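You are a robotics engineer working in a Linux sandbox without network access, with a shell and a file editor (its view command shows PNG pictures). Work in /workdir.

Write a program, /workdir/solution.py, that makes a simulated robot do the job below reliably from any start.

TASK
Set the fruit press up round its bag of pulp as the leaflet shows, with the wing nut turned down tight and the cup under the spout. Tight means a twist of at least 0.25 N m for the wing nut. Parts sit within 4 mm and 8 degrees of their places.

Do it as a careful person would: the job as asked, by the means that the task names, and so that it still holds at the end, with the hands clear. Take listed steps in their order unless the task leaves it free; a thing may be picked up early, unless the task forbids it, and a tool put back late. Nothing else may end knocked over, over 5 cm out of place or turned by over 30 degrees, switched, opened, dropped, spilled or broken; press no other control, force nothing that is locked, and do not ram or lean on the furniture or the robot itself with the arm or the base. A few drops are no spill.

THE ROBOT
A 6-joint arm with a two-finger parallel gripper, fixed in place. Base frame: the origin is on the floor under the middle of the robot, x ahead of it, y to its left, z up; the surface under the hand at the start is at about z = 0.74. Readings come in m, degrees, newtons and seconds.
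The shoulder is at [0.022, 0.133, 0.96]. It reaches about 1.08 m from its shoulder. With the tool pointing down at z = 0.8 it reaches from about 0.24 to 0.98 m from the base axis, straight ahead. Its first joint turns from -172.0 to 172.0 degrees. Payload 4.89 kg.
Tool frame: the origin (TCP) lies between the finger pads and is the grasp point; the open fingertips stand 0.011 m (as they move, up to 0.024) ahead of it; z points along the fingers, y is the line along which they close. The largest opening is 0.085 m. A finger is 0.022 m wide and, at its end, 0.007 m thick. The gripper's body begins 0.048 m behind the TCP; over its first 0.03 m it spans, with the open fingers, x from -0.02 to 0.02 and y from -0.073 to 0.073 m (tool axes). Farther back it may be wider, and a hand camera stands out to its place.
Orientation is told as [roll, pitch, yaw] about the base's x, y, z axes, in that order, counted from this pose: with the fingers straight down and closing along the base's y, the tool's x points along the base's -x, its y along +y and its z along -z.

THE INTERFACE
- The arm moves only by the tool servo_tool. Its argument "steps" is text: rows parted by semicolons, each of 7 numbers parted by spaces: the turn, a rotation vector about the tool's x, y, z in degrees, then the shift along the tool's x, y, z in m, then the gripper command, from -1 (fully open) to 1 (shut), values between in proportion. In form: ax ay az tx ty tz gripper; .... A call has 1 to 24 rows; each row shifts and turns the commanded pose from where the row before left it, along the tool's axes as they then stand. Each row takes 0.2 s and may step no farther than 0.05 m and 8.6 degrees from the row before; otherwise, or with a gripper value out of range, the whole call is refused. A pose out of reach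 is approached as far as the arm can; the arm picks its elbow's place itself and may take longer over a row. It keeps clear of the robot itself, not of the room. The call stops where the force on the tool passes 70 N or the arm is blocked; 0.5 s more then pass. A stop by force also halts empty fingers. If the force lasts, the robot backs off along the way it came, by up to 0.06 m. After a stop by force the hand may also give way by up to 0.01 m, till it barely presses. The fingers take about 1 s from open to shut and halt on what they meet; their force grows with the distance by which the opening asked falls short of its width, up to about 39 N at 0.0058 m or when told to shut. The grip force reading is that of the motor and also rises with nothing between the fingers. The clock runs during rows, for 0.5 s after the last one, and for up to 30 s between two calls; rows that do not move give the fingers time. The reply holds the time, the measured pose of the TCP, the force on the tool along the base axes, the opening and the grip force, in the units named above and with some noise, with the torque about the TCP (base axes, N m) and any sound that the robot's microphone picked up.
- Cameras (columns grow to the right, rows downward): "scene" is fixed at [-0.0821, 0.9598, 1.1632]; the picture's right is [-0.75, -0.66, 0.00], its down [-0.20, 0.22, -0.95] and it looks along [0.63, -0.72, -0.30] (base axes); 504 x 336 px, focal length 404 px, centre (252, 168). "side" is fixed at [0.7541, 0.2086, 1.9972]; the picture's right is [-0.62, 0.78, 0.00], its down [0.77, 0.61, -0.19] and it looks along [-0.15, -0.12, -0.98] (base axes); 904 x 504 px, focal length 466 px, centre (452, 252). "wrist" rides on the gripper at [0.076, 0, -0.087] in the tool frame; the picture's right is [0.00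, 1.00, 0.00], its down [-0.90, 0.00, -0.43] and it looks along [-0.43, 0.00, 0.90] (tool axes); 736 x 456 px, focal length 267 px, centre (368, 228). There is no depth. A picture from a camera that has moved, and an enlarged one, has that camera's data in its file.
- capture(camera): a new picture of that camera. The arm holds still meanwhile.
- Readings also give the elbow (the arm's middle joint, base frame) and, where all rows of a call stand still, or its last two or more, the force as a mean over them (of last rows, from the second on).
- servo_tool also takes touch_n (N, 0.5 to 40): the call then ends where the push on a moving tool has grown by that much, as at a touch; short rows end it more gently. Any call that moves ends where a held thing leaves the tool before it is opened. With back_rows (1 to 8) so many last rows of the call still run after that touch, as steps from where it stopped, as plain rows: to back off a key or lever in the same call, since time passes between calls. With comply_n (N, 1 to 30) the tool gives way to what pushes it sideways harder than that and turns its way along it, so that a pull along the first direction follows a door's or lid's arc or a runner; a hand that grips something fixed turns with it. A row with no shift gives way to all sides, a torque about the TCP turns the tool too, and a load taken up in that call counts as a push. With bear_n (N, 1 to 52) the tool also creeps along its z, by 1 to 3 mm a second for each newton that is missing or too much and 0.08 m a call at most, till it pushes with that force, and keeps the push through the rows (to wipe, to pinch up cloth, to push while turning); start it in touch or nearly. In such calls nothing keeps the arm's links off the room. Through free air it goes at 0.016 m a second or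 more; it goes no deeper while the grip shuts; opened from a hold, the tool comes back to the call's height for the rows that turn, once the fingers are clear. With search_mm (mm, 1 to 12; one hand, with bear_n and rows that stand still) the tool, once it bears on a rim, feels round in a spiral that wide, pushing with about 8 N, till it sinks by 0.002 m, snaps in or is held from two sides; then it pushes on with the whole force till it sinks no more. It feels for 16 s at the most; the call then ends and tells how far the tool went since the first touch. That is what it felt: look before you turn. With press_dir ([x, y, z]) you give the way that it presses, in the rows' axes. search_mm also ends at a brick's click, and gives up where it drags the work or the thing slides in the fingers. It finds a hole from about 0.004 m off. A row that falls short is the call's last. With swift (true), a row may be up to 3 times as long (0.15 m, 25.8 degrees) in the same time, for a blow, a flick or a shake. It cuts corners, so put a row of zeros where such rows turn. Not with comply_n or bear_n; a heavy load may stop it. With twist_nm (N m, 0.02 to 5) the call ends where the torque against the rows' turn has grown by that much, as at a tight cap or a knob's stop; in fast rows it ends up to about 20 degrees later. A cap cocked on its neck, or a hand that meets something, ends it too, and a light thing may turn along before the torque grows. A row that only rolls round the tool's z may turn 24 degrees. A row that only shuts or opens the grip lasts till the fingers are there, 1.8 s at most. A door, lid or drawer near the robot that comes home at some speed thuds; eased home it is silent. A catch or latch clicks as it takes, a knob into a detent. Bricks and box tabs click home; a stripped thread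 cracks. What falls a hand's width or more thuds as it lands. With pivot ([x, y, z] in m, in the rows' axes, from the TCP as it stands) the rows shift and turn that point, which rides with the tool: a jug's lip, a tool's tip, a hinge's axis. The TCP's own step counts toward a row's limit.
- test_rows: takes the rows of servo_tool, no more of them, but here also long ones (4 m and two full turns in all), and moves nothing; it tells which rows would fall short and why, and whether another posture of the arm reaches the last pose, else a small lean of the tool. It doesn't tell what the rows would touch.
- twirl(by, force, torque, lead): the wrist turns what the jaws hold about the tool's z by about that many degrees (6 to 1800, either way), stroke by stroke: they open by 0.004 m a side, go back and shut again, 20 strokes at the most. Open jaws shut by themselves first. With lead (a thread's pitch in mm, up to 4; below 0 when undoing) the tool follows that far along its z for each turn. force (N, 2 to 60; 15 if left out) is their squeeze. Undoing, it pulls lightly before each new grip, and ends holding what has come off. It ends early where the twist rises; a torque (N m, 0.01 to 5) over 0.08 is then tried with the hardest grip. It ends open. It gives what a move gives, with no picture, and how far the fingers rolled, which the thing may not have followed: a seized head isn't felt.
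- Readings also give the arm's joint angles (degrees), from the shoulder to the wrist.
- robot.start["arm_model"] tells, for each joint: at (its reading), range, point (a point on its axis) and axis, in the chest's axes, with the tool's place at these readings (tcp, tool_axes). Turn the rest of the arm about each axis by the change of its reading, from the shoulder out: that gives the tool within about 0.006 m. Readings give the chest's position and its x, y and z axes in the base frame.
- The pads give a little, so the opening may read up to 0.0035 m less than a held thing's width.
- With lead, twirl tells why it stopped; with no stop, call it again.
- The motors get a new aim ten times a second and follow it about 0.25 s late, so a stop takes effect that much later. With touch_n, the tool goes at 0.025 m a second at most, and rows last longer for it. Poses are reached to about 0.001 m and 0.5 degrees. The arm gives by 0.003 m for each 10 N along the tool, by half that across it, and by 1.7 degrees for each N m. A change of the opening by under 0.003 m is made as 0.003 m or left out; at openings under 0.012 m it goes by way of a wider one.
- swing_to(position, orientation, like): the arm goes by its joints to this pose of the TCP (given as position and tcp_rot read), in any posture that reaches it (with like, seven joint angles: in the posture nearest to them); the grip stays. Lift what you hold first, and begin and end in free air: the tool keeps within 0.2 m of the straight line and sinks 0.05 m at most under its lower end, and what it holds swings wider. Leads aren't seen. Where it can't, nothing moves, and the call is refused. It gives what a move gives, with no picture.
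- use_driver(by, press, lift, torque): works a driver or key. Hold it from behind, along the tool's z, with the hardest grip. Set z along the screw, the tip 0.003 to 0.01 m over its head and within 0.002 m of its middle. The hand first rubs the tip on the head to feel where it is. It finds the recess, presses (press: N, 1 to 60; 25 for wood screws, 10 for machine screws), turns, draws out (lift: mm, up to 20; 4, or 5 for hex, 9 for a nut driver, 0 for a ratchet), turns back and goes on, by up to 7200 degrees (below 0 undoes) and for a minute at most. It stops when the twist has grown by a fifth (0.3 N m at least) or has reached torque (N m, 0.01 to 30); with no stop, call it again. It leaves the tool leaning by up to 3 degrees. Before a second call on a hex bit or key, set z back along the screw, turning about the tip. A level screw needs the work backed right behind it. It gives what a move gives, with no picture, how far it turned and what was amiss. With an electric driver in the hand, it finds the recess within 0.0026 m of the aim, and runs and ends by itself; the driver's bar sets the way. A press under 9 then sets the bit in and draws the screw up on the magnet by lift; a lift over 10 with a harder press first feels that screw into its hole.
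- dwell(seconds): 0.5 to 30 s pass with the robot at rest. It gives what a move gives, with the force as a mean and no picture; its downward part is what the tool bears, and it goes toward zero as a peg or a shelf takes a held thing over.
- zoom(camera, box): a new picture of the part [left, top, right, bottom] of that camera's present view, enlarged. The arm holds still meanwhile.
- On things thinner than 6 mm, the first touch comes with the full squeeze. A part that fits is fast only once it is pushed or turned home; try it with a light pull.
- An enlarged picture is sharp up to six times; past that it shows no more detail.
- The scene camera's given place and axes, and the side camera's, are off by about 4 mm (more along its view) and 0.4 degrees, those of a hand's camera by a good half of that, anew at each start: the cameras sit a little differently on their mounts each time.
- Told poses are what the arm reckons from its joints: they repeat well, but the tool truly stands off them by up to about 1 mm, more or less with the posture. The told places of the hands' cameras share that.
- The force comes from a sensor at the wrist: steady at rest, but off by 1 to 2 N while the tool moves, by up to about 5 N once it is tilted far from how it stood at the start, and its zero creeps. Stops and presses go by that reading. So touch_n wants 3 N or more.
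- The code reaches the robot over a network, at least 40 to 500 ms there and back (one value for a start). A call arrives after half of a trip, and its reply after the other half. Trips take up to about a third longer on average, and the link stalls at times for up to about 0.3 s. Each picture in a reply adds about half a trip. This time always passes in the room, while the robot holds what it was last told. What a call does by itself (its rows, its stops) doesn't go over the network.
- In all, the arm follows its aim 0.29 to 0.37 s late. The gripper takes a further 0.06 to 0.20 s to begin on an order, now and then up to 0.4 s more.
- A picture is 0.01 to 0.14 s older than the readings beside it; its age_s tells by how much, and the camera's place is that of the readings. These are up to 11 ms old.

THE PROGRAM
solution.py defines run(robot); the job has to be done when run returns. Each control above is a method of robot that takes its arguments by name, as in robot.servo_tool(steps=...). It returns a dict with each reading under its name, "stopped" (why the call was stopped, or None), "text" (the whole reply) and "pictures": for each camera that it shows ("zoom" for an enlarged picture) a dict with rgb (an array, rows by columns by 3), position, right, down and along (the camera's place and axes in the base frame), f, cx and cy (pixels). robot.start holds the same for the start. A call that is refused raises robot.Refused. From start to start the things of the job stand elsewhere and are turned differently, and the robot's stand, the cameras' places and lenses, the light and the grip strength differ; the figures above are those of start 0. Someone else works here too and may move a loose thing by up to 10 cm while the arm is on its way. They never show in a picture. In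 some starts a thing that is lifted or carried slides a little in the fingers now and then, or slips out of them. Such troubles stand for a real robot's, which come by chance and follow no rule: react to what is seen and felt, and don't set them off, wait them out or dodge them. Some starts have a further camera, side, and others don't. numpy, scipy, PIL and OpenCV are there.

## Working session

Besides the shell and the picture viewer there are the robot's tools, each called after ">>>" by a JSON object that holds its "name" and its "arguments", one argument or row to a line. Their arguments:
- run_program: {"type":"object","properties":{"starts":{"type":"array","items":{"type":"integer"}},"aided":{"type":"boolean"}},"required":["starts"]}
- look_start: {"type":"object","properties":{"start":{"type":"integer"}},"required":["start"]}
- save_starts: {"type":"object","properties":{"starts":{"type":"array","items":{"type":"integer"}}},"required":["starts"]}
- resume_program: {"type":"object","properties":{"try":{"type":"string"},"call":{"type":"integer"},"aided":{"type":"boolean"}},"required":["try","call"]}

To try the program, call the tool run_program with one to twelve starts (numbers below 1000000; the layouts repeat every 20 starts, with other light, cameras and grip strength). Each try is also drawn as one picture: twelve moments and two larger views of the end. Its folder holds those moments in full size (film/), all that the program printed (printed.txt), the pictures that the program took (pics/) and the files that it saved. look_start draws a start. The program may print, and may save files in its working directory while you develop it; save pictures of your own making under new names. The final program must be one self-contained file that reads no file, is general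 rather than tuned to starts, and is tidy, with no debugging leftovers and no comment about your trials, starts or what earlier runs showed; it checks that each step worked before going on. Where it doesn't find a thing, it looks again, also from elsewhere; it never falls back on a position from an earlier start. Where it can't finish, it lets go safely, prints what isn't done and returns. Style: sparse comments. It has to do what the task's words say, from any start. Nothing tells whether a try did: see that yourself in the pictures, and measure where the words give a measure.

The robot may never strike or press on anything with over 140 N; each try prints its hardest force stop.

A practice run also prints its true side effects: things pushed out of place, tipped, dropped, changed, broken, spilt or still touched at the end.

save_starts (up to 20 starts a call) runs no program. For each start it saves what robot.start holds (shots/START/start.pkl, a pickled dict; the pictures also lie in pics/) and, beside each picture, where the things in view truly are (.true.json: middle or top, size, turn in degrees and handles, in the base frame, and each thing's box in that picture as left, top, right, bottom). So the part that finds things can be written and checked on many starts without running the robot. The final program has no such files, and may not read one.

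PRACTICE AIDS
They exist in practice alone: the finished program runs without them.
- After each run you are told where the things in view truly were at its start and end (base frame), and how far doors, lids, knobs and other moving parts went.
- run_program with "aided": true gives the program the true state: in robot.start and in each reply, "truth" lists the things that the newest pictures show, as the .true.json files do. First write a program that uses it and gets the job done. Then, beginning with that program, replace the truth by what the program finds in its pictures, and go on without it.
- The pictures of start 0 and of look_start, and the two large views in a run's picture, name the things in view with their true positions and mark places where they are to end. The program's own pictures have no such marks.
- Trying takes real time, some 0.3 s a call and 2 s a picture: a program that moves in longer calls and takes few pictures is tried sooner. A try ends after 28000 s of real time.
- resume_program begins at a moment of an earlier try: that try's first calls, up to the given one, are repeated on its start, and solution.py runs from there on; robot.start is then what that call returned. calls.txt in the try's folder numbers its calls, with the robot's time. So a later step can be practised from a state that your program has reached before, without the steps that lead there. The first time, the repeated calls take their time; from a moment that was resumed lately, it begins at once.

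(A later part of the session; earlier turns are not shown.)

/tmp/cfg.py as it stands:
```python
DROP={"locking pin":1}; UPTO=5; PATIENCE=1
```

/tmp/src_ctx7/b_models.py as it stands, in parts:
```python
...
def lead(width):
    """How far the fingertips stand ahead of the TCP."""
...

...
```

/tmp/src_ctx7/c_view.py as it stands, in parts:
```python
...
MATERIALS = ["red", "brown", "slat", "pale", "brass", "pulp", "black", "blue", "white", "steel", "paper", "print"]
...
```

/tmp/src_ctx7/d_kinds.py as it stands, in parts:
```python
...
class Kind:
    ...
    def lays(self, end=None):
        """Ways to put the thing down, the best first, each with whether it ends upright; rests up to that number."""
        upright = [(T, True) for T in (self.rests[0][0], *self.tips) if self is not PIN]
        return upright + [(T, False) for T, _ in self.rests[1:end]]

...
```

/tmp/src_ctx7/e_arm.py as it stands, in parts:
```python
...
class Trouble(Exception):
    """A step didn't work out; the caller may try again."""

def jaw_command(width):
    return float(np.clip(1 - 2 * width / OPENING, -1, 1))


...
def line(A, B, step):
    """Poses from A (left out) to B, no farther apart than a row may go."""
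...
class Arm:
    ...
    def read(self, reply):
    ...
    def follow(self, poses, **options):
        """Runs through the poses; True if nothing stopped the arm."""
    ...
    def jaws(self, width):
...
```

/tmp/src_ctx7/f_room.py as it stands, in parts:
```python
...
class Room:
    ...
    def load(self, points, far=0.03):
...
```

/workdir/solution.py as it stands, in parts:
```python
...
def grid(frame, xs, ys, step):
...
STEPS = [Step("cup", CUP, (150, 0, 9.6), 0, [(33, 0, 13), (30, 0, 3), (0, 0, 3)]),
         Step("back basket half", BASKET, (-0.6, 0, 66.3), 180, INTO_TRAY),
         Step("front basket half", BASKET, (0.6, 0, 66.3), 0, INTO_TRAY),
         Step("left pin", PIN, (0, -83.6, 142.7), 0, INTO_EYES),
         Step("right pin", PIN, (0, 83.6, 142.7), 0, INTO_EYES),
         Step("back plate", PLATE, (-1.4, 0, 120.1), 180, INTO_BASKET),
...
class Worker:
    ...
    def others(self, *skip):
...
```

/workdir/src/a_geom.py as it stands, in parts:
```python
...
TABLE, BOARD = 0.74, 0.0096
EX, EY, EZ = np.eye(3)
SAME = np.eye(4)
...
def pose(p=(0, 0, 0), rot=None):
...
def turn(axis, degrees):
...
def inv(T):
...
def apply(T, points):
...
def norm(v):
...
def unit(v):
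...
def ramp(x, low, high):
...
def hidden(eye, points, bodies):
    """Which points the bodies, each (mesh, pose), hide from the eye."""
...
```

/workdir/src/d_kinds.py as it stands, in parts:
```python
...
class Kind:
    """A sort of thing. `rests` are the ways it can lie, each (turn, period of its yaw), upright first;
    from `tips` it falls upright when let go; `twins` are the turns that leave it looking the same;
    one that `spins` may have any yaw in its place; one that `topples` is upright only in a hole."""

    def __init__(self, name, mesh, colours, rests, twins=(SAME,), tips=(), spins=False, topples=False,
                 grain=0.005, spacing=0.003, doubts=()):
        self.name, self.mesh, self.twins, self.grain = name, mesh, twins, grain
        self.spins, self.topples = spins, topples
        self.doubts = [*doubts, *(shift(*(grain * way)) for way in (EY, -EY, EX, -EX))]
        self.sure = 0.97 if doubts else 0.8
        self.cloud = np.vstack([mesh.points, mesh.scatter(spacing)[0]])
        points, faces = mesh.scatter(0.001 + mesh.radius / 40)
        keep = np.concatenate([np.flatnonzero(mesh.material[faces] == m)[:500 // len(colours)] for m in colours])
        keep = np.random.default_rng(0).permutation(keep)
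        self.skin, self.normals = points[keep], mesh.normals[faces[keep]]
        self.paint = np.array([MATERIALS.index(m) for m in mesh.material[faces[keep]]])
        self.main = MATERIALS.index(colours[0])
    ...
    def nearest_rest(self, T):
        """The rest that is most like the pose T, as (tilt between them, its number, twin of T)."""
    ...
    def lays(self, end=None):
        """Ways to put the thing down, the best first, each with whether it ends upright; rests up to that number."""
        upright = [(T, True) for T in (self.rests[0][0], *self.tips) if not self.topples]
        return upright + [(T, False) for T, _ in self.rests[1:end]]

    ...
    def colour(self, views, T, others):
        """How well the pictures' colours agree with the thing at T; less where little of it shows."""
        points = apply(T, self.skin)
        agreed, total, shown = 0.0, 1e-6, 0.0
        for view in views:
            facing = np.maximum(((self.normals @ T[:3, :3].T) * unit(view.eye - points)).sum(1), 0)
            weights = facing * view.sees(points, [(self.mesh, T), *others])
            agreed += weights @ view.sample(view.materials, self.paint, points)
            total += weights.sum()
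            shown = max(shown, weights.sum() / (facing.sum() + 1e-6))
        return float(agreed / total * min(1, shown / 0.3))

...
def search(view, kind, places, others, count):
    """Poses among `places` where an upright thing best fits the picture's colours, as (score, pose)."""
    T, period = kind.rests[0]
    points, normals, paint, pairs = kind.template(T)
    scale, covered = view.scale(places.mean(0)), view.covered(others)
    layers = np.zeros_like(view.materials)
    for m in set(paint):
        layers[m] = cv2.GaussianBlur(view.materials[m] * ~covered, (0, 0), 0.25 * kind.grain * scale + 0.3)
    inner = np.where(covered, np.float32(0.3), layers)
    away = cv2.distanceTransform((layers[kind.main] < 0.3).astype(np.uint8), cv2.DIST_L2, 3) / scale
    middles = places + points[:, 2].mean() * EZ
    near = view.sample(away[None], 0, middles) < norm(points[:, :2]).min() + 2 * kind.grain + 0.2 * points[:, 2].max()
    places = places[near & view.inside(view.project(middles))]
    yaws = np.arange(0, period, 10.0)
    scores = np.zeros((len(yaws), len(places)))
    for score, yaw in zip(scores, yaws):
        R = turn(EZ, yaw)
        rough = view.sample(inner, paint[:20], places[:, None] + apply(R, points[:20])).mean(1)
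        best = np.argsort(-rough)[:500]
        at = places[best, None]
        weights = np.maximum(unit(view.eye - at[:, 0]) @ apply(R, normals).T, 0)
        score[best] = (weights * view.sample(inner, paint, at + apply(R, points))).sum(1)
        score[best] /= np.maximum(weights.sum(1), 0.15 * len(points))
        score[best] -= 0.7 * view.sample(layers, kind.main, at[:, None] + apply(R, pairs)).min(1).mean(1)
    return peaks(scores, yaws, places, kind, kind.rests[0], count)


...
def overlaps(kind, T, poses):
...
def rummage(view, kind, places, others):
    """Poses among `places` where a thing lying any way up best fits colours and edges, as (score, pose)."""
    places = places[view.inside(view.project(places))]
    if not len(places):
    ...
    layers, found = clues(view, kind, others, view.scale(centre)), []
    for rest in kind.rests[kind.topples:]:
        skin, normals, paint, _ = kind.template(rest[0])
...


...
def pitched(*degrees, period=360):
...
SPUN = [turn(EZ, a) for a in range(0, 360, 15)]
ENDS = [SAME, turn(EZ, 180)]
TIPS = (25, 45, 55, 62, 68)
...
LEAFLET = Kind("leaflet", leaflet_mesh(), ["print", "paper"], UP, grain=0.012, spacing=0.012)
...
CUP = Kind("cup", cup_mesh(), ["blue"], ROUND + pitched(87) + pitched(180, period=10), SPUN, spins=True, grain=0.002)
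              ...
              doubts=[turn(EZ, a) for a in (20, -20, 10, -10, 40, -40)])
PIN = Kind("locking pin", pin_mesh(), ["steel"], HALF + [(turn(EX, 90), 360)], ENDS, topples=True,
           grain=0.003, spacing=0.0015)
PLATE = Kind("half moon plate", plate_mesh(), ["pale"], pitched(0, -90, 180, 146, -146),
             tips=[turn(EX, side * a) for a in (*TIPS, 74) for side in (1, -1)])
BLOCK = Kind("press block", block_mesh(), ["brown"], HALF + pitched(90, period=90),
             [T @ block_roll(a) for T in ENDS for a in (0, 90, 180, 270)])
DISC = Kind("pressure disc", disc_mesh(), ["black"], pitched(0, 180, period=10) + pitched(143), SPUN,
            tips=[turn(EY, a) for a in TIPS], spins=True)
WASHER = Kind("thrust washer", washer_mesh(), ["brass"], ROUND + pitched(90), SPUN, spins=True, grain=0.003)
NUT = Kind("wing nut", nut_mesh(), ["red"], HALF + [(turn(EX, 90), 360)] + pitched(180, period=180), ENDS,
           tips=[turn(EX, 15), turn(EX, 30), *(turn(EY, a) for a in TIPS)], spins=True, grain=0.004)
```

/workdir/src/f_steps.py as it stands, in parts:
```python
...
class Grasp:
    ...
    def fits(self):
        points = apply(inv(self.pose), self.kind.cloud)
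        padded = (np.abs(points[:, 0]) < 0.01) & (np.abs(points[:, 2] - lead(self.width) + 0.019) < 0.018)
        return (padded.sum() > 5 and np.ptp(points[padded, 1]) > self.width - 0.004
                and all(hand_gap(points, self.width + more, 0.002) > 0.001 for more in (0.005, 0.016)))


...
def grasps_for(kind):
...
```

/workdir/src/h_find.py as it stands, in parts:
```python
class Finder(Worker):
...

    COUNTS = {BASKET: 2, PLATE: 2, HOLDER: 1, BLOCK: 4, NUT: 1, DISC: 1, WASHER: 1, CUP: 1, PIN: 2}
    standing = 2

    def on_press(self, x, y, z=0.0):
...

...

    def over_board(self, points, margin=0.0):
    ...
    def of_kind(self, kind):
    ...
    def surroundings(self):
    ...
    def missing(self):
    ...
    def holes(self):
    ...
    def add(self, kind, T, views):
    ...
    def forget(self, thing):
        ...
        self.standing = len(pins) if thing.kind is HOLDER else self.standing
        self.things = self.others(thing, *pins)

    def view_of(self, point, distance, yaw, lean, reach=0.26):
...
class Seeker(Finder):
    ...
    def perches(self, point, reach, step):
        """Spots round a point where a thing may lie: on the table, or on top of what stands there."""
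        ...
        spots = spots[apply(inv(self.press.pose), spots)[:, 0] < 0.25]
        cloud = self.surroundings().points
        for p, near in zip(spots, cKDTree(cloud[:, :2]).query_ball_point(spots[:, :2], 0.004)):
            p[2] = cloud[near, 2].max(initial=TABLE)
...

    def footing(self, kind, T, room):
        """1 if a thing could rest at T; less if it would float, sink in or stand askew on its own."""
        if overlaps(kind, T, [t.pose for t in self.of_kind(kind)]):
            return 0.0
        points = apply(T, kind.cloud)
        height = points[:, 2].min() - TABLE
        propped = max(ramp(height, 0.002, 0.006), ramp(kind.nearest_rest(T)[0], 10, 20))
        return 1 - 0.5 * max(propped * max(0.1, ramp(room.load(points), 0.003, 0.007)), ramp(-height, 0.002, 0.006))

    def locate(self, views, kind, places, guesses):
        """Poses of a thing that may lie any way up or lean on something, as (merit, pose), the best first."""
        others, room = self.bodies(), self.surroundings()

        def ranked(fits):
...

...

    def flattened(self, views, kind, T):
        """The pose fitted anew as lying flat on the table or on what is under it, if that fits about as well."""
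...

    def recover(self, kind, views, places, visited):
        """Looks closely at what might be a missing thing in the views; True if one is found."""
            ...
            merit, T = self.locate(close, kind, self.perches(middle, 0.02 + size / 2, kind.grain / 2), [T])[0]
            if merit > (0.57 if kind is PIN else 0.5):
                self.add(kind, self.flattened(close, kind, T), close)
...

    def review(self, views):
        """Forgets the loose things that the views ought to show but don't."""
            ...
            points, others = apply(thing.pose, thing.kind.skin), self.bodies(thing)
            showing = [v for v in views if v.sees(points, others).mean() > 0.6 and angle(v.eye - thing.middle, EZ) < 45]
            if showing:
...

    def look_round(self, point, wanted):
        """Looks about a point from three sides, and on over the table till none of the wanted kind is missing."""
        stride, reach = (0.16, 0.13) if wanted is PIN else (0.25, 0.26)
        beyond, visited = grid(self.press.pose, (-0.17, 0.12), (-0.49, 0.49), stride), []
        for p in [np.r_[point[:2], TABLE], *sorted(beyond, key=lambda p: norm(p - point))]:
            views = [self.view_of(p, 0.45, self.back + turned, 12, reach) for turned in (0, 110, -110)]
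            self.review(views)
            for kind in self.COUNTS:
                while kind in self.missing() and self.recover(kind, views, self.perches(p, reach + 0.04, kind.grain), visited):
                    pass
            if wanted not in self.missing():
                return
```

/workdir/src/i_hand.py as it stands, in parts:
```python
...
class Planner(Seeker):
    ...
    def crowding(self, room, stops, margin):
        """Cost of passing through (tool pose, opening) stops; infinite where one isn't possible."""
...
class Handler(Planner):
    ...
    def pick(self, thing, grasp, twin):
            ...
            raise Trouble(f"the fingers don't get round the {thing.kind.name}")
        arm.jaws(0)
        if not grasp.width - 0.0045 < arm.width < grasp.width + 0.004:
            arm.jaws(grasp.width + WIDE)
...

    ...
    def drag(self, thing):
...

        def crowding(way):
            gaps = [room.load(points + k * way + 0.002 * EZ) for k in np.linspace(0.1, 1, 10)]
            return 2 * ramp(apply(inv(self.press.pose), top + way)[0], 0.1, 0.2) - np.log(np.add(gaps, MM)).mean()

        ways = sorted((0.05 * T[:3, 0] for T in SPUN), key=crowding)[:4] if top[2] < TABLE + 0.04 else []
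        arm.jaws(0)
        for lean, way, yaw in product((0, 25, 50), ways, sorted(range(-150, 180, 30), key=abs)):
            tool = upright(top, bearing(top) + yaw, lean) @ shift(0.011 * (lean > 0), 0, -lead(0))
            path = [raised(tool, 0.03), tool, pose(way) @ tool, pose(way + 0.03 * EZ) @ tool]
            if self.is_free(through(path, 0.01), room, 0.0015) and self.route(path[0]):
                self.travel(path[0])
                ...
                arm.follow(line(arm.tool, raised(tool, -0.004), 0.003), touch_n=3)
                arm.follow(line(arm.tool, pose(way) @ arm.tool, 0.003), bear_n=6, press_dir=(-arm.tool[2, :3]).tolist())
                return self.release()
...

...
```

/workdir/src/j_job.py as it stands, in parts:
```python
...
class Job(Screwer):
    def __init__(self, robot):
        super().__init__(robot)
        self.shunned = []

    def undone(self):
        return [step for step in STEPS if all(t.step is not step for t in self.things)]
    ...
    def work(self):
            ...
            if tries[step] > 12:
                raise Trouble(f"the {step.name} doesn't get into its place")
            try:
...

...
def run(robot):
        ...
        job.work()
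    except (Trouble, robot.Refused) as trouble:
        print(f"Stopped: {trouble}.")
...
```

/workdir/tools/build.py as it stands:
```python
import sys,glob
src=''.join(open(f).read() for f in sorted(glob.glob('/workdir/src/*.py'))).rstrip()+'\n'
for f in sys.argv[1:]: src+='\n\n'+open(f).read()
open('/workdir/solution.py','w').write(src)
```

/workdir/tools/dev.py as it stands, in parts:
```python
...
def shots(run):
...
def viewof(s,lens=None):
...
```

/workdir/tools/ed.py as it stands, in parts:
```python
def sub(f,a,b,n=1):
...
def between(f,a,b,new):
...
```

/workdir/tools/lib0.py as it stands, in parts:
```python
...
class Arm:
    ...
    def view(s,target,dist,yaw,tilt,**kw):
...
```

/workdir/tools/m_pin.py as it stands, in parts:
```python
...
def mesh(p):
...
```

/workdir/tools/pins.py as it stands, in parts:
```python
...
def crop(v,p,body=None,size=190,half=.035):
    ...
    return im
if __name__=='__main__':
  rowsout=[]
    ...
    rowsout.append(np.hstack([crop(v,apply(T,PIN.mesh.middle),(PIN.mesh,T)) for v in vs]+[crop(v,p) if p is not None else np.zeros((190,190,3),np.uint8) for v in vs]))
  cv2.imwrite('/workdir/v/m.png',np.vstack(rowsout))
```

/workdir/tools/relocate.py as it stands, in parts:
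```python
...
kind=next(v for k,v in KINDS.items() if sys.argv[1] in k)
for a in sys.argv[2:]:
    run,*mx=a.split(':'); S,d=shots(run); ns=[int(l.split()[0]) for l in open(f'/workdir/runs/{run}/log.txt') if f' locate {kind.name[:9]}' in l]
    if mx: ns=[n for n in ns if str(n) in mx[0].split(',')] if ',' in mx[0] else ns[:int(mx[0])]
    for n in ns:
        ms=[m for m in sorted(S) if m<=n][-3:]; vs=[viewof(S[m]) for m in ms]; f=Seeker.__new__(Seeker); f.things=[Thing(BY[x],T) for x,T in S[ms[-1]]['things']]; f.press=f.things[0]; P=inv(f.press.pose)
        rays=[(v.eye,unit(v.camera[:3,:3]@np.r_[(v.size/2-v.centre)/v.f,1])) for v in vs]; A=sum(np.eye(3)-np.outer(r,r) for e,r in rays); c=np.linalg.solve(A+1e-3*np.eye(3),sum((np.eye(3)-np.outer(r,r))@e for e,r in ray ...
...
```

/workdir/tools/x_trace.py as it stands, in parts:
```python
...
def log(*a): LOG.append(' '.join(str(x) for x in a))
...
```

```bash
cd /workdir; export OMP_NUM_THREADS=1; python3 - <<'EOF'
exec(open('tools/ed.py').read())
sub('src/f_steps.py','''        padded = (np.abs(points[:, 0]) < 0.01) & (np.abs(points[:, 2] - lead(self.width) + 0.019) < 0.018)
        return (padded.sum() > 5 and np.ptp(points[padded, 1]) > self.width - 0.004
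''','''        depths = lead(self.width) - points[:, 2]
        padded = (np.abs(points[:, 0]) < 0.0105) & (depths > 0.003) & (depths < 0.037)
        return (padded.sum() > 5 and np.ptp(points[padded, 1]) > self.width - 0.004
''')
sub('src/d_kinds.py','''HALF + [(turn(EX, 90), 360)], ENDS, topples=True,
           grain=0.003, spacing=0.0015)''','''HALF + [(turn(EX, 90), 360)] + pitched(99.4), ENDS,
           topples=True, grain=0.003, spacing=0.0015)''')
f='src/h_find.py'
between(f,"    def footing(","    def locate(",'''    def footing(self, kind, T, room):
        """1 if a thing could rest at T; less if it would sink in or fall over, 0 if the place is taken."""
        points, middle = apply(T, kind.cloud), apply(T, kind.mesh.middle)
        covered = hidden(middle + EZ, middle[None], [t.body for t in self.of_kind(LEAFLET)])[0]
        if covered or overlaps(kind, T, [t.pose for t in self.of_kind(kind)]):
            return 0.0
        heights = points[:, 2] - TABLE - BOARD * self.over_board(points, -0.004)
        feet = points[np.minimum(heights, room.tree.query(points, distance_upper_bound=0.005)[0]) < 0.005, :2]
        overhang = -cv2.pointPolygonTest(cv2.convexHull(np.float32(feet)), middle[:2], True) if len(feet) else 1
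        propped = max(ramp(heights.min(), 0.002, 0.006), ramp(kind.nearest_rest(T)[0], 10, 20))
        return 1 - max(0.45 * ramp(-heights.min(), 0.003, 0.007), 0.45 * ramp(overhang, 0.004, 0.012), 0.05 * propped)

''')
sub(f,"(0.57 if kind is PIN else 0.5)","(0.5 if kind is DISC else 0.57)")
f='src/i_hand.py'
between(f,"        def crowding(way):","        arm.jaws(0)\n        for lean",'''        def crowding(way):
            end = top + way
            scraping = np.mean([room.load(points + k * way + 0.002 * EZ) < 0.0015 for k in np.linspace(0.1, 1, 10)])
            near = sum(ramp(room.load([end + z * EZ], far), far, far - 0.06) for z, far in ((0.01, 0.06), (0.08, 0.11)))
            edge = ramp(apply(inv(self.press.pose), end)[0], 0.1, 0.2) + ramp(norm(end[:2]), 0.8, 1)
            return 4 * scraping + near + 2 * edge + norm(way)

        ways = [d * T[:3, 0] for T in SPUN for d in (0.04, 0.08, 0.12) if top[2] < TABLE + 0.04]
        ways = sorted(ways, key=crowding)[:8]
''')
sub(f,"arm.follow(line(arm.tool, pose(way) @ arm.tool, 0.003), bear_n=6","arm.follow(line(arm.tool, pose(way) @ arm.tool, 0.0052), bear_n=6")
EOF
python3 - <<'EOF'
exec(open('/workdir/tools/dev.py').read())
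for k in (PIN,WASHER,BLOCK,DISC,PLATE,CUP,NUT): g=grasps_for(k); print(k.name,len(g),sum(x.fits for x in g),end='; ')
print(); print(apply(PIN.rests[2][0],PIN.mesh.points)[np.argsort(apply(PIN.rests[2][0],PIN.mesh.points)[:,2])[:5]]*1000, apply(PIN.rests[2][0],PIN.mesh.middle))
EOF
timeout 280 python3 tools/relocate.py pin 020_start1:3 020_start13:5 2>&1 | cut -c1-150; timeout 250 python3 tools/relocate.py block 020_start7 | cut -c1-150
```

```text
locking pin 2800 1094; thrust washer 1344 1204; press block 4928 4614; pressure disc 1344 432; half moon plate 4816 1408; cup 448 448; wing nut 1120 566; 
[[-1.2997 -2.5     0.    ]
 [-1.2997  2.5     0.    ]
 [20.6969  3.      0.0075]
 [20.6969 -3.      0.0075]
 [-6.2325  2.5     0.8166]] [0.0001 0.     0.0148]
_start1 116 wide T 32 0.76c1.0OK1r1+4 0.39c1.0OK10r2+17
_start1 128 wide T 8 0.70c1.0OK1r1+3
_start1 174 wide T 52 0.77c1.0[-146,222,15] 0.67c1.0OK1r2+2 0.67c1.0OK1r2+15
start13 117 wide T 184 0.59c1.0OK2r2+10
start13 131 wide T 5 0.70c1.0OK2r2+3
start13 142 wide T 150 0.70c1.0OK1r2+3
start13 153 wide T 295 0.67c1.0OK2r2+14 0.46c0.8[-65,-113,17] 0.36c1.0[239,-252,20]
start13 165 wide T 429 0.28c1.0[249,-242,4] 0.27c1.0[253,-150,21] 0.25c0.9[234,-213,6]
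_start7 373 wide T False 0.57c0.9[-93,-26,16] 0.40c0.9[-58,96,0] 0.36c1.0[-17,97,15]
_start7 384 wide T 392 0.56c0.9[-95,45,18] 0.48c0.9[-95,-34,20] 0.43c0.9[-97,10,27]
_start7 414 wide T 222 0.73c0.9OK2r0+4 0.47c0.8[-39,333,51] 0.46c1.0[-66,414,3]
_start7 425 wide T 275 0.45c1.0[-90,30,8] 0.38c0.8[-94,41,55] 0.37c0.9[-94,47,16]
```

```bash
cd /workdir; export OMP_NUM_THREADS=1; python3 - <<'EOF'
exec(open('tools/ed.py').read())
f='src/h_find.py'
sub(f,'''        covered = hidden(middle + EZ, middle[None], [t.body for t in self.of_kind(LEAFLET)])[0]
''','''        covered = hidden(middle + EZ, points[::5], [t.body for t in self.of_kind(LEAFLET)]).mean() > 0.15
''')
sub(f,'''        self.things = self.others(thing, *pins)
''','''        self.things, self.lost = self.others(thing, *pins), [thing, *self.lost[:3]]
''')
sub(f,"    standing = 2\n","    standing, lost = 2, ()\n")
between(f,"    def recover(","    def review(",'''    def recover(self, kind, views, places, doubtful):
        """Looks closely at what might be a missing thing in the views; True if one is surely found."""
        guesses = [self.press.pose @ step.target for step in STEPS if step.kind is kind] + self.holes() * (kind is PIN)
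        for merit, T in self.locate(views, kind, places, guesses + [t.pose for t in self.lost if t.kind is kind]):
            middle, size = apply(T, kind.mesh.middle), kind.mesh.radius
            if merit < 0.15 or any(norm(middle - p) < 0.025 for _, _, p in doubtful):
                continue
            close = [self.view_of(middle, 0.2 + size, self.back + a, 25, 0.03 + size) for a in (0, 120, -120)]
            merit, T = self.locate(close, kind, self.perches(middle, 0.02 + size / 2, kind.grain / 2), [T])[0]
            T = self.flattened(close, kind, T)
            if merit > {DISC: 0.5, PIN: 0.58}.get(kind, 0.64):
                self.add(kind, T, close)
                return True
            doubtful.append((merit, T, middle))
        return False

''')
sub(f,"others).mean() > 0.6 and","others).mean() > 0.85 and")
between(f,"    def look_round(",None,'''    def look_round(self, point, wanted):
        """Looks about a point from three sides, and on over the table till none of the wanted kind is missing."""
        stride, reach = (0.16, 0.13) if wanted is PIN else (0.25, 0.26)
        beyond = grid(self.press.pose, (-0.17, 0.12), (-0.49, 0.49), stride)
        doubtful = {kind: [] for kind in self.COUNTS}
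        for p in [np.r_[point[:2], TABLE], *sorted(beyond, key=lambda p: norm(p - point))]:
            views = [self.view_of(p, 0.45, self.back + turned, 12, reach) for turned in (0, 110, -110)]
            self.review(views)
            for kind, tried in doubtful.items():
                while kind in self.missing() and self.recover(kind, views, self.perches(p, reach + 0.04, kind.grain), tried):
                    pass
            if wanted not in self.missing():
                return
        for merit, T, _ in sorted(doubtful[wanted], key=merit_of)[-1:]:
            if merit > 0.45:
                self.add(wanted, T, views)


''')
EOF
echo 'DROP={"locking pin":1}; UPTO=5; PATIENCE=0' > /tmp/cfg.py; python3 tools/build.py tools/x_trace.py /tmp/cfg.py tools/x_drop.py; python3 -c "import ast;ast.parse(open('solution.py').read())"; timeout 200 python3 tools/relocate.py pin 020_start1:3 2>&1 | cut -c1-150
```

```text
_start1 116 wide T 32 0.76c1.0OK1r1+4 0.39c1.0OK10r2+17
_start1 128 wide T 8 0.70c1.0OK1r1+3
_start1 174 wide T 52 0.77c1.0[-146,222,15] 0.67c1.0OK1r2+2 0.67c1.0OK1r2+15
```

>>> {"name": "run_program", "arguments": {
  "starts": [1,7,13,14,15,17],
  "aided": true
}}

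```text
start 1: the program ran to its end; ended at 622 s after 240 calls; force stops 0; side effects: none; picture: runs/021_start1/film.png
truly, at the start (base frame, m): basket half middle [0.711, 0.294, 0.784], turned 66.0 degrees; locking pin middle [0.457, -0.206, 0.769], turned -95.0 degrees; half moon plate middle [0.639, -0.204, 0.753], turned -101.0 degrees; basket half middle [0.561, 0.269, 0.784], turned -92.0 degrees; locking pin middle [0.461, -0.163, 0.769], turned -95.0 degrees; half moon plate middle [0.545, -0.18, 0.753], turned -86.0 degrees; press block middle [0.413, -0.395, 0.75], turned -76.0 degrees; press block middle [0.557, -0.335, 0.75], turned -176.0 degrees; press block middle [0.504, -0.409, 0.75], turned 117.0 degrees; press block middle [0.702, -0.341, 0.75], turned 70.0 degrees; pressure disc middle [0.6, 0.463, 0.749], turned 94.0 degrees; thrust washer middle [0.687, -0.451, 0.744], turned 173.0 degrees; enamel cup middle [0.622, 0.577, 0.761], turned 98.0 degrees; wing nut middle [0.41, 0.316, 0.753], turned 66.0 degrees
truly, at the end (base frame, m): basket half middle [0.591, 0.051, 0.85], turned 90.0 degrees; locking pin middle [0.63, 0.135, 0.886], turned 89.0 degrees; half moon plate middle [0.639, -0.204, 0.753], turned -101.0 degrees; basket half middle [0.669, 0.051, 0.85], turned -90.0 degrees; locking pin middle [0.629, -0.033, 0.886], turned 89.0 degrees; half moon plate middle [0.545, -0.18, 0.753], turned -86.0 degrees; press block middle [0.413, -0.395, 0.75], turned -76.0 degrees; press block middle [0.557, -0.335, 0.75], turned -176.0 degrees; press block middle [0.504, -0.409, 0.75], turned 117.0 degrees; press block middle [0.702, -0.341, 0.75], turned 70.0 degrees; pressure disc middle [0.6, 0.463, 0.749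], turned 94.0 degrees; thrust washer middle [0.687, -0.451, 0.744], turned 173.0 degrees; enamel cup middle [0.48, 0.049, 0.771], turned 82.0 degrees; wing nut middle [0.41, 0.316, 0.753], turned 66.0 degrees; pin holder middle [0.459, -0.184, 0.752], turned -95.0 degrees; leaflet middle [0.86, -0.364, 0.873], turned -94.0 degrees
troubles: 3

start 7: the program ran to its end; ended at 739 s after 290 calls; force stops 0; side effects: none; picture: runs/021_start7/film.png
truly, at the start (base frame, m): basket half middle [0.733, 0.543, 0.784], turned 89.0 degrees; locking pin middle [0.504, -0.064, 0.769], turned -97.0 degrees; half moon plate middle [0.693, -0.081, 0.753], turned -87.0 degrees; basket half middle [0.606, 0.396, 0.784], turned -87.0 degrees; locking pin middle [0.509, -0.02, 0.769], turned -97.0 degrees; half moon plate middle [0.608, -0.075, 0.753], turned -93.0 degrees; press block middle [0.491, -0.367, 0.75], turned 16.0 degrees; press block middle [0.588, -0.205, 0.75], turned 175.0 degrees; press block middle [0.733, -0.221, 0.75], turned -77.0 degrees; press block middle [0.791, -0.041, 0.75], turned 99.0 degrees; pressure disc middle [0.731, 0.332, 0.749], turned 49.0 degrees; thrust washer middle [0.533, -0.15, 0.744], turned 88.0 degrees; enamel cup middle [0.572, 0.577, 0.761], turned -156.0 degrees; wing nut middle [0.488, 0.375, 0.753], turned -80.0 degrees
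truly, at the end (base frame, m): basket half middle [0.641, 0.15, 0.85], turned 90.0 degrees; locking pin middle [0.68, 0.233, 0.886], turned -90.0 degrees; half moon plate middle [0.693, -0.081, 0.753], turned -87.0 degrees; basket half middle [0.72, 0.15, 0.85], turned -90.0 degrees; locking pin middle [0.68, 0.066, 0.886], turned -90.0 degrees; half moon plate middle [0.608, -0.075, 0.753], turned -93.0 degrees; press block middle [0.491, -0.367, 0.75], turned 16.0 degrees; press block middle [0.588, -0.205, 0.75], turned 175.0 degrees; press block middle [0.733, -0.221, 0.75], turned -77.0 degrees; press block middle [0.791, -0.041, 0.75], turned 99.0 degrees; pressure disc middle [0.731, 0.332, 0.749], turned 49.0 degrees; thrust washer middle [0.533, -0.15, 0.744], turned 88.0 degrees; enamel cup middle [0.53, 0.15, 0.771], turned 179.0 degrees; wing nut middle [0.488, 0.375, 0.753], turned -80.0 degrees; pin holder middle [0.507, -0.042, 0.752], turned -97.0 degrees; leaflet middle [0.984, -0.114, 0.873], turned -101.0 degrees
troubles: 2

start 13: the program ran to its end; ended at 2202 s after 854 calls; force stops 0; side effects: none; picture: runs/021_start13/film.png
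truly, at the start (base frame, m): basket half middle [0.71, -0.476, 0.784], turned -134.0 degrees; locking pin middle [0.139, -0.484, 0.769], turned -141.0 degrees; half moon plate middle [0.302, -0.613, 0.753], turned -144.0 degrees; basket half middle [0.572, -0.225, 0.784], turned -139.0 degrees; locking pin middle [0.173, -0.456, 0.769], turned -141.0 degrees; half moon plate middle [0.199, -0.558, 0.753], turned -142.0 degrees; press block middle [-0.005, -0.649, 0.75], turned -10.0 degrees; press block middle [0.194, -0.778, 0.75], turned -154.0 degrees; press block middle [0.063, -0.739, 0.75], turned -18.0 degrees; press block middle [0.361, -0.541, 0.75], turned 136.0 degrees; pressure disc middle [0.755, -0.103, 0.749], turned -109.0 degrees; thrust washer middle [0.105, -0.626, 0.744], turned -161.0 degrees; enamel cup middle [0.626, 0.002, 0.761], turned 139.0 degrees; wing nut middle [0.498, -0.157, 0.753], turned 69.0 degrees
truly, at the end (base frame, m): basket half middle [0.418, -0.418, 0.85], turned 45.0 degrees; locking pin middle [0.138, -0.484, 0.769], turned -143.0 degrees; half moon plate middle [0.302, -0.613, 0.753], turned -144.0 degrees; basket half middle [0.473, -0.473, 0.85], turned -135.0 degrees; locking pin middle [0.504, -0.386, 0.886], turned -135.0 degrees; half moon plate middle [0.199, -0.558, 0.753], turned -142.0 degrees; press block middle [-0.005, -0.649, 0.75], turned -10.0 degrees; press block middle [0.194, -0.778, 0.75], turned -154.0 degrees; press block middle [0.063, -0.739, 0.75], turned -18.0 degrees; press block middle [0.361, -0.541, 0.75], turned 136.0 degrees; pressure disc middle [0.755, -0.103, 0.749], turned -109.0 degrees; thrust washer middle [0.105, -0.626, 0.744], turned -161.0 degrees; enamel cup middle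 [0.341, -0.339, 0.771], turned 95.0 degrees; wing nut middle [0.498, -0.157, 0.753], turned 69.0 degrees
EXC can't be gripped where it lies")
<run_path>.Trouble: the locking pin can't be gripped where it lies

troubles: 3

start 14: the program ran to its end; ended at 12781 s after 4321 calls; force stops 0; side effects: none; picture: runs/021_start14/film.png
truly, at the start (base frame, m): basket half middle [0.876, 0.401, 0.784], turned 173.0 degrees; locking pin middle [0.546, -0.114, 0.769], turned -81.0 degrees; half moon plate middle [0.767, -0.123, 0.753], turned -167.0 degrees; basket half middle [0.716, 0.366, 0.784], turned 93.0 degrees; locking pin middle [0.538, -0.07, 0.769], turned -81.0 degrees; half moon plate middle [0.648, -0.143, 0.753], turned -92.0 degrees; press block middle [0.556, -0.205, 0.75], turned 123.0 degrees; press block middle [0.676, -0.394, 0.75], turned -59.0 degrees; press block middle [0.809, -0.347, 0.75], turned 92.0 degrees; press block middle [0.617, -0.283, 0.75], turned -9.0 degrees; pressure disc middle [0.545, 0.629, 0.749], turned -102.0 degrees; thrust washer middle [0.815, -0.218, 0.744], turned 50.0 degrees; enamel cup middle [0.758, 0.572, 0.761], turned 140.0 degrees; wing nut middle [0.854, 0.305, 0.753], turned -7.0 degrees; pin holder middle [0.542, -0.092, 0.752], turned -81.0 degrees
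truly, at the end (base frame, m): basket half middle [0.691, 0.1, 0.85], turned 90.0 degrees; locking pin middle [0.667, -0.05, 0.764], turned 90.0 degrees; half moon plate middle [0.767, -0.123, 0.753], turned -167.0 degrees; basket half middle [0.769, 0.1, 0.85], turned -90.0 degrees; locking pin middle [0.729, 0.184, 0.886], turned -89.0 degrees; half moon plate middle [0.648, -0.143, 0.753], turned -92.0 degrees; press block middle [0.556, -0.205, 0.75], turned 123.0 degrees; press block middle [0.676, -0.394, 0.75], turned -59.0 degrees; press block middle [0.809, -0.347, 0.75], turned 92.0 degrees; press block middle [0.617, -0.283, 0.75], turned -9.0 degrees; pressure disc middle [0.545, 0.629, 0.749], turned -102.0 degrees; thrust washer middle [0.815, -0.218, 0.744], turned 50.0 degrees; enamel cup middle [0.58, 0.1, 0.771], turned -85.0 degrees; wing nut middle [0.854, 0.305, 0.753], turned -7.0 degrees
EXC can't be gripped where it lies")
<run_path>.Trouble: the locking pin can't be gripped where it lies

troubles: 3

start 15: the program ran to its end; ended at 724 s after 304 calls; force stops 0; side effects: none; picture: runs/021_start15/film.png
truly, at the start (base frame, m): basket half middle [0.703, -0.532, 0.784], turned 44.0 degrees; locking pin middle [0.17, -0.612, 0.769], turned -128.0 degrees; half moon plate middle [0.349, -0.79, 0.753], turned 8.0 degrees; basket half middle [0.53, -0.31, 0.784], turned -138.0 degrees; locking pin middle [0.197, -0.578, 0.769], turned -128.0 degrees; half moon plate middle [0.223, -0.693, 0.753], turned -129.0 degrees; press block middle [0.112, -0.775, 0.75], turned 54.0 degrees; press block middle [0.262, -0.911, 0.75], turned 66.0 degrees; press block middle [-0.011, -0.873, 0.75], turned -23.0 degrees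; press block middle [0.169, -0.841, 0.75], turned -35.0 degrees; pressure disc middle [0.694, -0.206, 0.749], turned 98.0 degrees; thrust washer middle [0.007, -0.728, 0.744], turned -77.0 degrees; enamel cup middle [0.596, -0.152, 0.761], turned -90.0 degrees; wing nut middle [0.362, -0.35, 0.753], turned 34.0 degrees; pin holder middle [0.184, -0.595, 0.752], turned -128.0 degrees
truly, at the end (base frame, m): basket half middle [0.473, -0.615, 0.85], turned -135.0 degrees; locking pin middle [0.505, -0.528, 0.886], turned -134.0 degrees; half moon plate middle [0.359, -0.843, 0.753], turned 10.0 degrees; basket half middle [0.418, -0.559, 0.85], turned 45.0 degrees; locking pin middle [0.385, -0.646, 0.886], turned -134.0 degrees; half moon plate middle [0.223, -0.693, 0.753], turned -129.0 degrees; press block middle [0.112, -0.775, 0.75], turned 54.0 degrees; press block middle [0.262, -0.911, 0.75], turned 66.0 degrees; press block middle [-0.011, -0.873, 0.75], turned -23.0 degrees; press block middle [0.162, -0.85, 0.75], turned -26.0 degrees; pressure disc middle [0.694, -0.206, 0.749], turned 98.0 degrees; thrust washer middle [0.007, -0.728, 0.744], turned -77.0 degrees; enamel cup middle [0.34, -0.481, 0.771], turned -136.0 degrees; wing nut middle [0.362, -0.35, 0.753], turned 34.0 degrees; pin holder middle [0.184, -0.595, 0.752], turned -128.0 degrees; leaflet middle [0.482, -0.985, 0.873], turned -145.0 degrees
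troubles: 2

start 17: the program ran to its end; ended at 618 s after 238 calls; force stops 0; side effects: none; picture: runs/021_start17/film.png
truly, at the start (base frame, m): basket half middle [0.709, 0.287, 0.784], turned -130.0 degrees; locking pin middle [0.477, -0.184, 0.769], turned -88.0 degrees; half moon plate middle [0.693, -0.154, 0.753], turned 98.0 degrees; basket half middle [0.537, 0.325, 0.784], turned -94.0 degrees; locking pin middle [0.476, -0.14, 0.769], turned -88.0 degrees; half moon plate middle [0.584, -0.149, 0.753], turned -79.0 degrees; press block middle [0.461, -0.428, 0.75], turned -72.0 degrees; press block middle [0.74, -0.294, 0.75], turned -75.0 degrees; press block middle [0.53, -0.302, 0.75], turned -63.0 degrees; press block middle [0.729, -0.394, 0.75], turned -168.0 degrees; pressure disc middle [0.698, 0.515, 0.749], turned 154.0 degrees; thrust washer middle [0.551, -0.442, 0.744], turned 54.0 degrees; enamel cup middle [0.554, 0.504, 0.761], turned -57.0 degrees; wing nut middle [0.438, 0.217, 0.753], turned 96.0 degrees; pin holder middle [0.477, -0.162, 0.752], turned -88.0 degrees
truly, at the end (base frame, m): basket half middle [0.593, 0.051, 0.85], turned 90.0 degrees; locking pin middle [0.63, 0.134, 0.886], turned 89.0 degrees; half moon plate middle [0.693, -0.154, 0.753], turned 98.0 degrees; basket half middle [0.669, 0.051, 0.85], turned -90.0 degrees; locking pin middle [0.632, -0.033, 0.886], turned 90.0 degrees; half moon plate middle [0.584, -0.149, 0.753], turned -79.0 degrees; press block middle [0.461, -0.428, 0.75], turned -72.0 degrees; press block middle [0.74, -0.294, 0.75], turned -75.0 degrees; press block middle [0.53, -0.302, 0.75], turned -63.0 degrees; press block middle [0.729, -0.394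, 0.75], turned -168.0 degrees; pressure disc middle [0.698, 0.515, 0.749], turned 154.0 degrees; thrust washer middle [0.551, -0.442, 0.744], turned 54.0 degrees; enamel cup middle [0.48, 0.051, 0.771], turned -100.0 degrees; wing nut middle [0.438, 0.217, 0.753], turned 96.0 degrees; pin holder middle [0.476, -0.162, 0.752], turned -89.0 degrees; leaflet middle [0.908, -0.33, 0.873], turned -88.0 degrees
troubles: 3
```

```bash
cd /workdir; bash tools/ev.sh 021_start1 021_start7 021_start13 021_start14 021_start15 021_start17 | sed -E 's/locking pin/pin/g; s/the arm stopped in row [0-9]+: //; s/DRAG [^|]*/DRAG /' | cut -c1-300; grep -c 'locate' runs/021_start14/log.txt; grep 'locate' runs/021_start14/log.txt | awk '{print $3,$4}' | sort | uniq -c;  grep 'locate' runs/021_start13/log.txt | awk '{print $3,$4}' | sort | uniq -c
```

```text
## 021_start1
== 33 cup | w56.2 at[0,0,31] bite8 lean 0/0 | ! 37 pick the cup has moved | found [99,-547,23]r0+0T[-0,1,-2]tilt0
== 60 cup | w56.2 at[0,0,31] bite8 lean 0/0
== 120 left pin | w21.8 at[0,0,20] bite5 lean 0/0 | DROP 16/55 at [-145,135] low 20 | found [-137,169,3]r1+0T[-0,-0,-0]tilt90
== 158 left pin | w21.8 at[0,0,20] bite5 lean 0/0
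== 180 right pin | SPARE w21.8 at[0,0,17] bite1.5 lean 0/0 | DROP 17/27 at [-116,-199] low 20 | found [-131,-198,3]r1+0T[-1,2,-0]tilt90
== 219 right pin | w21.8 at[0,3,11] bite0 lean 25/65 |END
## 021_start7
== 91 left pin | w21.8 at[0,0,20] bite5 lean 0/0 | DROP 10/36 at [-42,149] low 20 | found [-20,133,3]r1+0T[-3,0,-0]tilt90
== 134 left pin | w21.8 at[0,0,20] bite5 lean 0/0
== 155 right pin | 163 drag DRAG | found [-46,160,3]r1+0T[-1,-0,0]tilt90
== 185 right pin | SPARE w21.8 at[0,0,17] bite1.5 lean 0/0 | DROP 0/31 at [-46,170] low 44 | found [-43,157,3]r1+0T[-1,-0,0]tilt90
== 230 right pin | SPARE w21.8 at[0,0,17] bite1.5 lean 0/0 | found [60,-300,3]r1+0T[-0,-0,0]tilt90
== 270 right pin | w21.8 at[0,-3,15] bite0 lean 25/65 |END
## 021_start13
== 89 left pin | w21.8 at[0,0,20] bite5 lean 0/0 | DROP 35/53 at [-168,-160] low 20 | found [-193,-163,3]r1+0T[-1,1,-0]tilt90
== 128 left pin | w21.8 at[0,-3,15] bite0 lean 20/70
== 148 right pin | w21.8 at[0,0,20] bite5 lean 0/0 | DROP 1/20 at [190,245] low 44 | found [147,-698,15]r2+16T[-334,-536,131]tilt0
== 853 right pin | ! 854 drag the pin can't be gripped where it lies
## 021_start14
== 89 left pin | w21.8 at[0,0,20] bite5 lean 0/0 | DROP 7/45 at [153,168] low 44 | found [123,140,3]r1+0T[1,0,0]tilt90
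== 132 left pin | w21.8 at[0,-3,15] bite0 lean 20/70
== 153 right pin | w21.8 at[0,0,20] bite5 lean 0/0 | DROP 35/45 at [45,147] low 50
== 895 right pin | 904 drag DRAG 
== 1642 right pin | 1651 drag DRAG 
== 2298 right pin | 2307 drag DRAG 
== 2949 right pin | 2958 drag DRAG 
== 3622 right pin | 3631 drag DRAG 
== 4320 right pin | ! 4321 drag the pin can't be gripped where it lies
## 021_start15
== 106 left pin | w21.8 at[0,0,20] bite5 lean 0/0 | DROP 4/22 at [119,134] low 20 | found [146,128,3]r1+0T[1,1,0]tilt90
== 149 left pin | w21.8 at[0,0,20] bite5 lean 0/0
== 168 right pin | 176 drag DRAG | found [30,158,3]r1+0T[1,-1,-0]tilt90
== 197 right pin | w21.8 at[0,-3,15] bite0 lean 25/65 | DROP 11/34 at [8,148] low 91 | found [47,349,3]r1+0T[1,-1,0]tilt90
== 241 right pin | 250 drag DRAG | 260 review gone ['press block'] | found [15,387,10]r0+0T[1,0,0]tilt0 | found [8,281,3]r1+0T[0,0,0]tilt90
== 283 right pin | w21.8 at[0,3,15] bite0 lean 20/70 |END
## 021_start17
== 55 back basket half | w10.1 at[70,0,78] bite17 lean 20/20 | ! 59 pick the basket half has moved | found [-90,-335,44]r0+0T[-1,0,0]tilt0
== 82 back basket half | w10.1 at[70,0,78] bite17 lean 20/20
== 122 left pin | w21.8 at[0,0,20] bite5 lean 0/0 | DROP 13/50 at [-140,124] low 20 | found [-160,149,3]r1+0T[-1,0,0]tilt90
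== 160 left pin | w21.8 at[0,0,20] bite5 lean 0/0
== 182 right pin | SPARE w21.8 at[0,0,17] bite1.5 lean 0/0 | DROP 7/26 at [-180,-1] low 20 | found [-190,35,3]r1+0T[-1,1,0]tilt90
== 219 right pin | w21.8 at[0,3,11] bite0 lean 25/65 |END
359
    359 locking p
     57 locking p
```

```bash
cd /workdir; export OMP_NUM_THREADS=1; grep locate runs/021_start13/log.txt | sed -n 3,7p | cut -c1-130; python3 tools/calls.py 021_start13 160 175 pin | grep -v rows | tail -1;  grep locate runs/021_start14/log.txt | sed -n 3,6p | cut -c1-130; python3 tools/calls.py 021_start14 165 180 pin | grep -v rows | tail -1; python3 - <<'EOF'
exec(open('/workdir/tools/pins.py').read().replace("__name__=='__main__'","False"))
r=[]
for run,k,p in (('021_start13',3,(0.138,-0.484,0.769)),('021_start14',3,(0.667,-0.05,0.764))):
    ns=[int(l.split()[0]) for l in open(f'runs/{run}/log.txt') if ' locate ' in l]
    S,d=shots(run); r+=[crop(viewof(S[m]),np.array(p),half=.045) for m in sorted(S) if m<=ns[k]][-3:]
cv2.imwrite('/workdir/v/m.png',np.hstack(r))
EOF
```

```text
  174 locate locking p 0.44[191,245,28]r0+1 0.41[76,116,10]r2+26 0.31[109,114,9]r2+16 9s
  185 locate locking p 0.31[239,246,11]r2+21 0.30[241,263,12]r2+17 0.30[190,245,29]r0+2 12s
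  196 locate locking p 0.38[38,119,0]r1+4 0.30[64,103,-7]r2+19 0.24[41,113,2]r2+14 11s
  208 locate locking p 0.30[101,105,-8]r2+6 0.20[68,108,-1]r2+17 0.16[103,112,14]r2+24 7s
  220 locate locking p 0.25[134,238,3]r1+6 0.23[133,215,0]r1+3 0.23[133,215,-0]r1+2 19s
175 [([190, 245, 29], 0), ([2, -84, 146], 0), ([188, 222, 12], 0)]
  180 locate locking p 0.29[81,109,-0]r2+6 0.28[62,269,-22]r2+19 0.28[53,149,21]r2+7 15s
  192 locate locking p 0.38[74,149,16]r2+7 0.29[46,144,18]r2+7 0.26[54,142,14]r2+9 10s
  206 locate locking p 0.19[48,243,7]r2+31 0.17[51,238,29]r2+10 0.17[52,263,14]r2+11 8s
  217 locate locking p 0.33[53,149,21]r2+13 0.23[48,149,27]r2+5 0.23[72,150,32]r2+10 17s
180 [([63, 149, 24], 0), ([0, -84, 146], 0), ([188, 191, 12], 0)]
```

View /workdir/v/m.png

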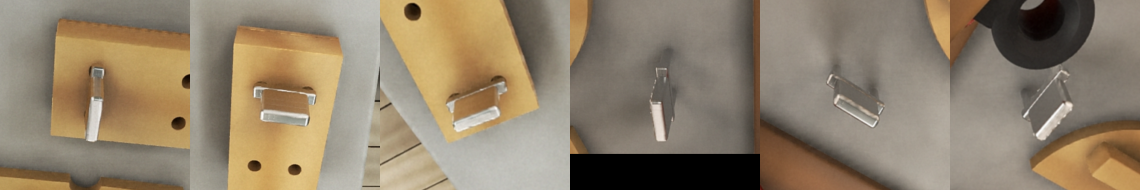

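```bash
cd /workdir; export OMP_NUM_THREADS=1; python3 - <<'EOF'
exec(open('tools/ed.py').read())
f='src/d_kinds.py'
sub(f,'''; one that `topples` is upright only in a hole."""

    def __init__(self, name, mesh, colours, rests, twins=(SAME,), tips=(), spins=False, topples=False,
                 grain=0.005, spacing=0.003, doubts=()):
        self.name, self.mesh, self.twins, self.grain = name, mesh, twins, grain
        self.spins, self.topples = spins, topples
''','''; `proof` is the merit at which a find counts as sure."""

    def __init__(self, name, mesh, colours, rests, twins=(SAME,), tips=(), spins=False,
                 grain=0.005, spacing=0.003, doubts=(), proof=0.64):
        self.name, self.mesh, self.twins, self.spins = name, mesh, twins, spins
        self.grain, self.proof = grain, proof
''')
sub(f,"if not self.topples]","if self is not PIN]")
sub(f,"kind.rests[kind.topples:]","kind.rests")
sub(f,"topples=True, grain=0.003, spacing=0.0015)","grain=0.003, spacing=0.0015, proof=0.58)")
sub(f,"tips=[turn(EY, a) for a in TIPS], spins=True)","tips=[turn(EY, a) for a in TIPS], spins=True, proof=0.5)")
sub(f,'''        """How well the pictures' colours agree with the thing at T; less where little of it shows."""
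        points = apply(T, self.skin)
''','''        """How well the pictures' colours agree with the thing at T; less where little of it shows.
        The sides of steel mirror what is round them and don't count."""
        points, normals = apply(T, self.skin), self.normals @ T[:3, :3].T
        telling = (self.paint != MATERIALS.index("steel")) | (normals[:, 2] > 0.5)
''')
sub(f,"facing = np.maximum(((self.normals @ T[:3, :3].T) * unit(view.eye - points)).sum(1), 0)","facing = telling * np.maximum((normals * unit(view.eye - points)).sum(1), 0)")
f='src/h_find.py'
sub(f,"{DISC: 0.5, PIN: 0.58}.get(kind, 0.64)","kind.proof")
sub(f,"if merit < 0.15 or any","if merit < kind.proof / 3 or any")
sub(f,"        cloud = self.surroundings().points\n","        for normal, level in self.bounds:\n            spots = spots[spots @ normal < level]\n        cloud = self.surroundings().points\n")
sub(f,'''        for merit, T, _ in sorted(doubtful''','''        if wanted in self.sought:
            raise Failure(f"a {wanted.name} isn't found")
        self.sought.append(wanted)
        for merit, T, _ in sorted(doubtful''')
sub(f,"    standing, lost = 2, ()\n",'''
    def __init__(self, robot):
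        super().__init__(robot)
        self.standing, self.lost, self.sought = 2, [], []
''')
sub('src/e_arm.py','''def jaw_command''','''class Failure(Exception):
    """The job can't go on."""


def jaw_command''')
f='src/j_job.py'
sub(f,"except (Trouble, robot.Refused) as trouble:","except (Failure, Trouble, robot.Refused) as trouble:")
sub(f,'''raise Trouble(f"the {step.name} doesn't get into its place")''','''raise Failure(f"the {step.name} doesn't get into its place")''')
sub('tools/relocate.py',"f.press=f.things[0];","f.press=f.things[0]; f.bounds=[];")
sub('tools/relocate.py',"    if mx: ns=","    if mx and mx[0][0]=='c':\n        L=open(f'/workdir/runs/{run}/log.txt').read().split('\\n'); ns=[int(a.split()[0]) for a,b in zip(L,L[1:]) if f' locate {kind.name[:9]}' in a and 'recover True' in b][:int(mx[0][1:])]\n    elif mx: ns=")
EOF
(timeout 560 python3 tools/relocate.py pin 019_start2:c3 019_start3:c3 019_start9:c3 019_start11:c1 021_start13:174,185 021_start14:180,192,217 020_start13:142,210 020_start14:c3 > /tmp/a.txt 2>&1 &
timeout 560 python3 tools/relocate.py pin 020_start1:c1 020_start2:c1 020_start4:c3 020_start7:c3 020_start11:c4 020_start12:c3 021_start15:c4 021_start17:c2 021_start1:c2 > /tmp/b.txt 2>&1; wait); cat /tmp/a.txt /tmp/b.txt | sed 's/c1.0//g; s/_start//; s/start//' | cut -c1-110
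```

```text
2 140 wide T 58 0.67c0.9OK1r1+5 0.37[244,-7,21] 0.33c0.8[-99,84,24]
2 191 wide T 113 0.50c0.9[-133,80,26] 0.47c0.9[-132,68,27] 0.40[38,114,23]
3 151 wide T 668 0.47c0.9[-114,162,16] 0.32c0.7[-92,68,33] 0.32c0.9[-105,-82,18]
3 203 wide T 671 0.27[230,-209,5] 0.26c0.9[-105,-72,18] 0.26[237,-7,11]
3 244 wide T 693 0.45[27,223,24] 0.41c0.9[37,238,15] 0.37[250,65,22]
9 145 wide T 3 0.75OK1r2+34 0.25c0.9OK8r0+7 0.19c0.7[-131,326,-1]
9 185 wide T 273 0.58[57,233,21] 0.54c0.9[240,193,14] 0.49c0.9[-103,39,31]
11 140 wide T 327 0.00c0.0[0,-84,147] 0.00c0.0[0,84,147] 0.00c0.0[161,162,29]
13 174 wide T 21 0.63c0.9OK1r0+1 0.33[238,49,17] 0.32[150,241,20]
13 185 wide T 2 0.62c0.8OK1r0+2 0.35c0.8[247,155,12] 0.33c0.9[239,241,12]
14 180 wide T 26 0.71OK3r0+1
14 192 wide T 48 0.70OK1r0+3 0.59c0.8[-1,75,158]
14 217 wide T 9 0.79OK1r0+1 0.46[4,85,146]
13 142 wide T 150 0.70OK1r2+3 0.68OK12r0+5
13 210 close T 239 0.15[-254,127,19] 0.13[-211,127,15] 0.00[-260,148,23]
14 129 wide T 9 0.72OK0r1+1
14 194 wide T 5 0.66OK1r1+18
14 235 wide T 7 0.70OK1r1+19
1 128 wide T 8 0.70OK1r1+3
2 154 wide T 42 0.68c0.9OK1r1+3 0.35c0.9[-106,-39,11] 0.33c0.9[-104,-33,5]
4 125 close T 2 0.82OK1r1+5 0.36c0.9[71,107,10] 0.36c0.9[68,108,15]
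4 190 wide T 6 0.68OK1r1+2 0.47c0.8[252,138,24] 0.37[261,133,13]
4 229 wide T 4 0.68OK1r1+5
7 127 wide T 6 0.72OK1r1+9 0.55[-44,135,22]
7 186 wide T 8 0.77OK0r1+1
7 224 wide T 8 0.78OK1r1+2
11 160 wide T 4 0.64c0.8OK1r1+7 0.54[253,34,15] 0.44[255,35,17]
11 218 close T 5 0.77OK1r1+3 0.38[85,112,13]
11 248 wide T 10 0.74OK2r1+3
11 278 wide T 10 0.74OK2r1+4
12 1148 wide T 17 0.72OK1r1+3
12 1198 wide T 9 0.70OK1r1+0
12 1258 wide T 30 0.73OK1r1+3
15 143 wide T 8 0.78OK1r1+1
15 197 wide T 9 0.74OK1r1+1
15 234 wide T 9 0.75OK1r1+2
15 283 wide T 9 0.80OK1r1+2
17 160 wide T 7 0.81OK1r1+4
17 219 wide T 6 0.78OK1r1+1
1 158 wide T 7 0.85OK1r1+2
1 219 wide T 8 0.76OK2r1+1
```

```bash
cd /workdir; sed -i 's/proof=0.58/proof=0.6/' src/d_kinds.py; python3 tools/build.py tools/x_trace.py; python3 -c "import ast;ast.parse(open('solution.py').read())"
```

```text
(no output)
```

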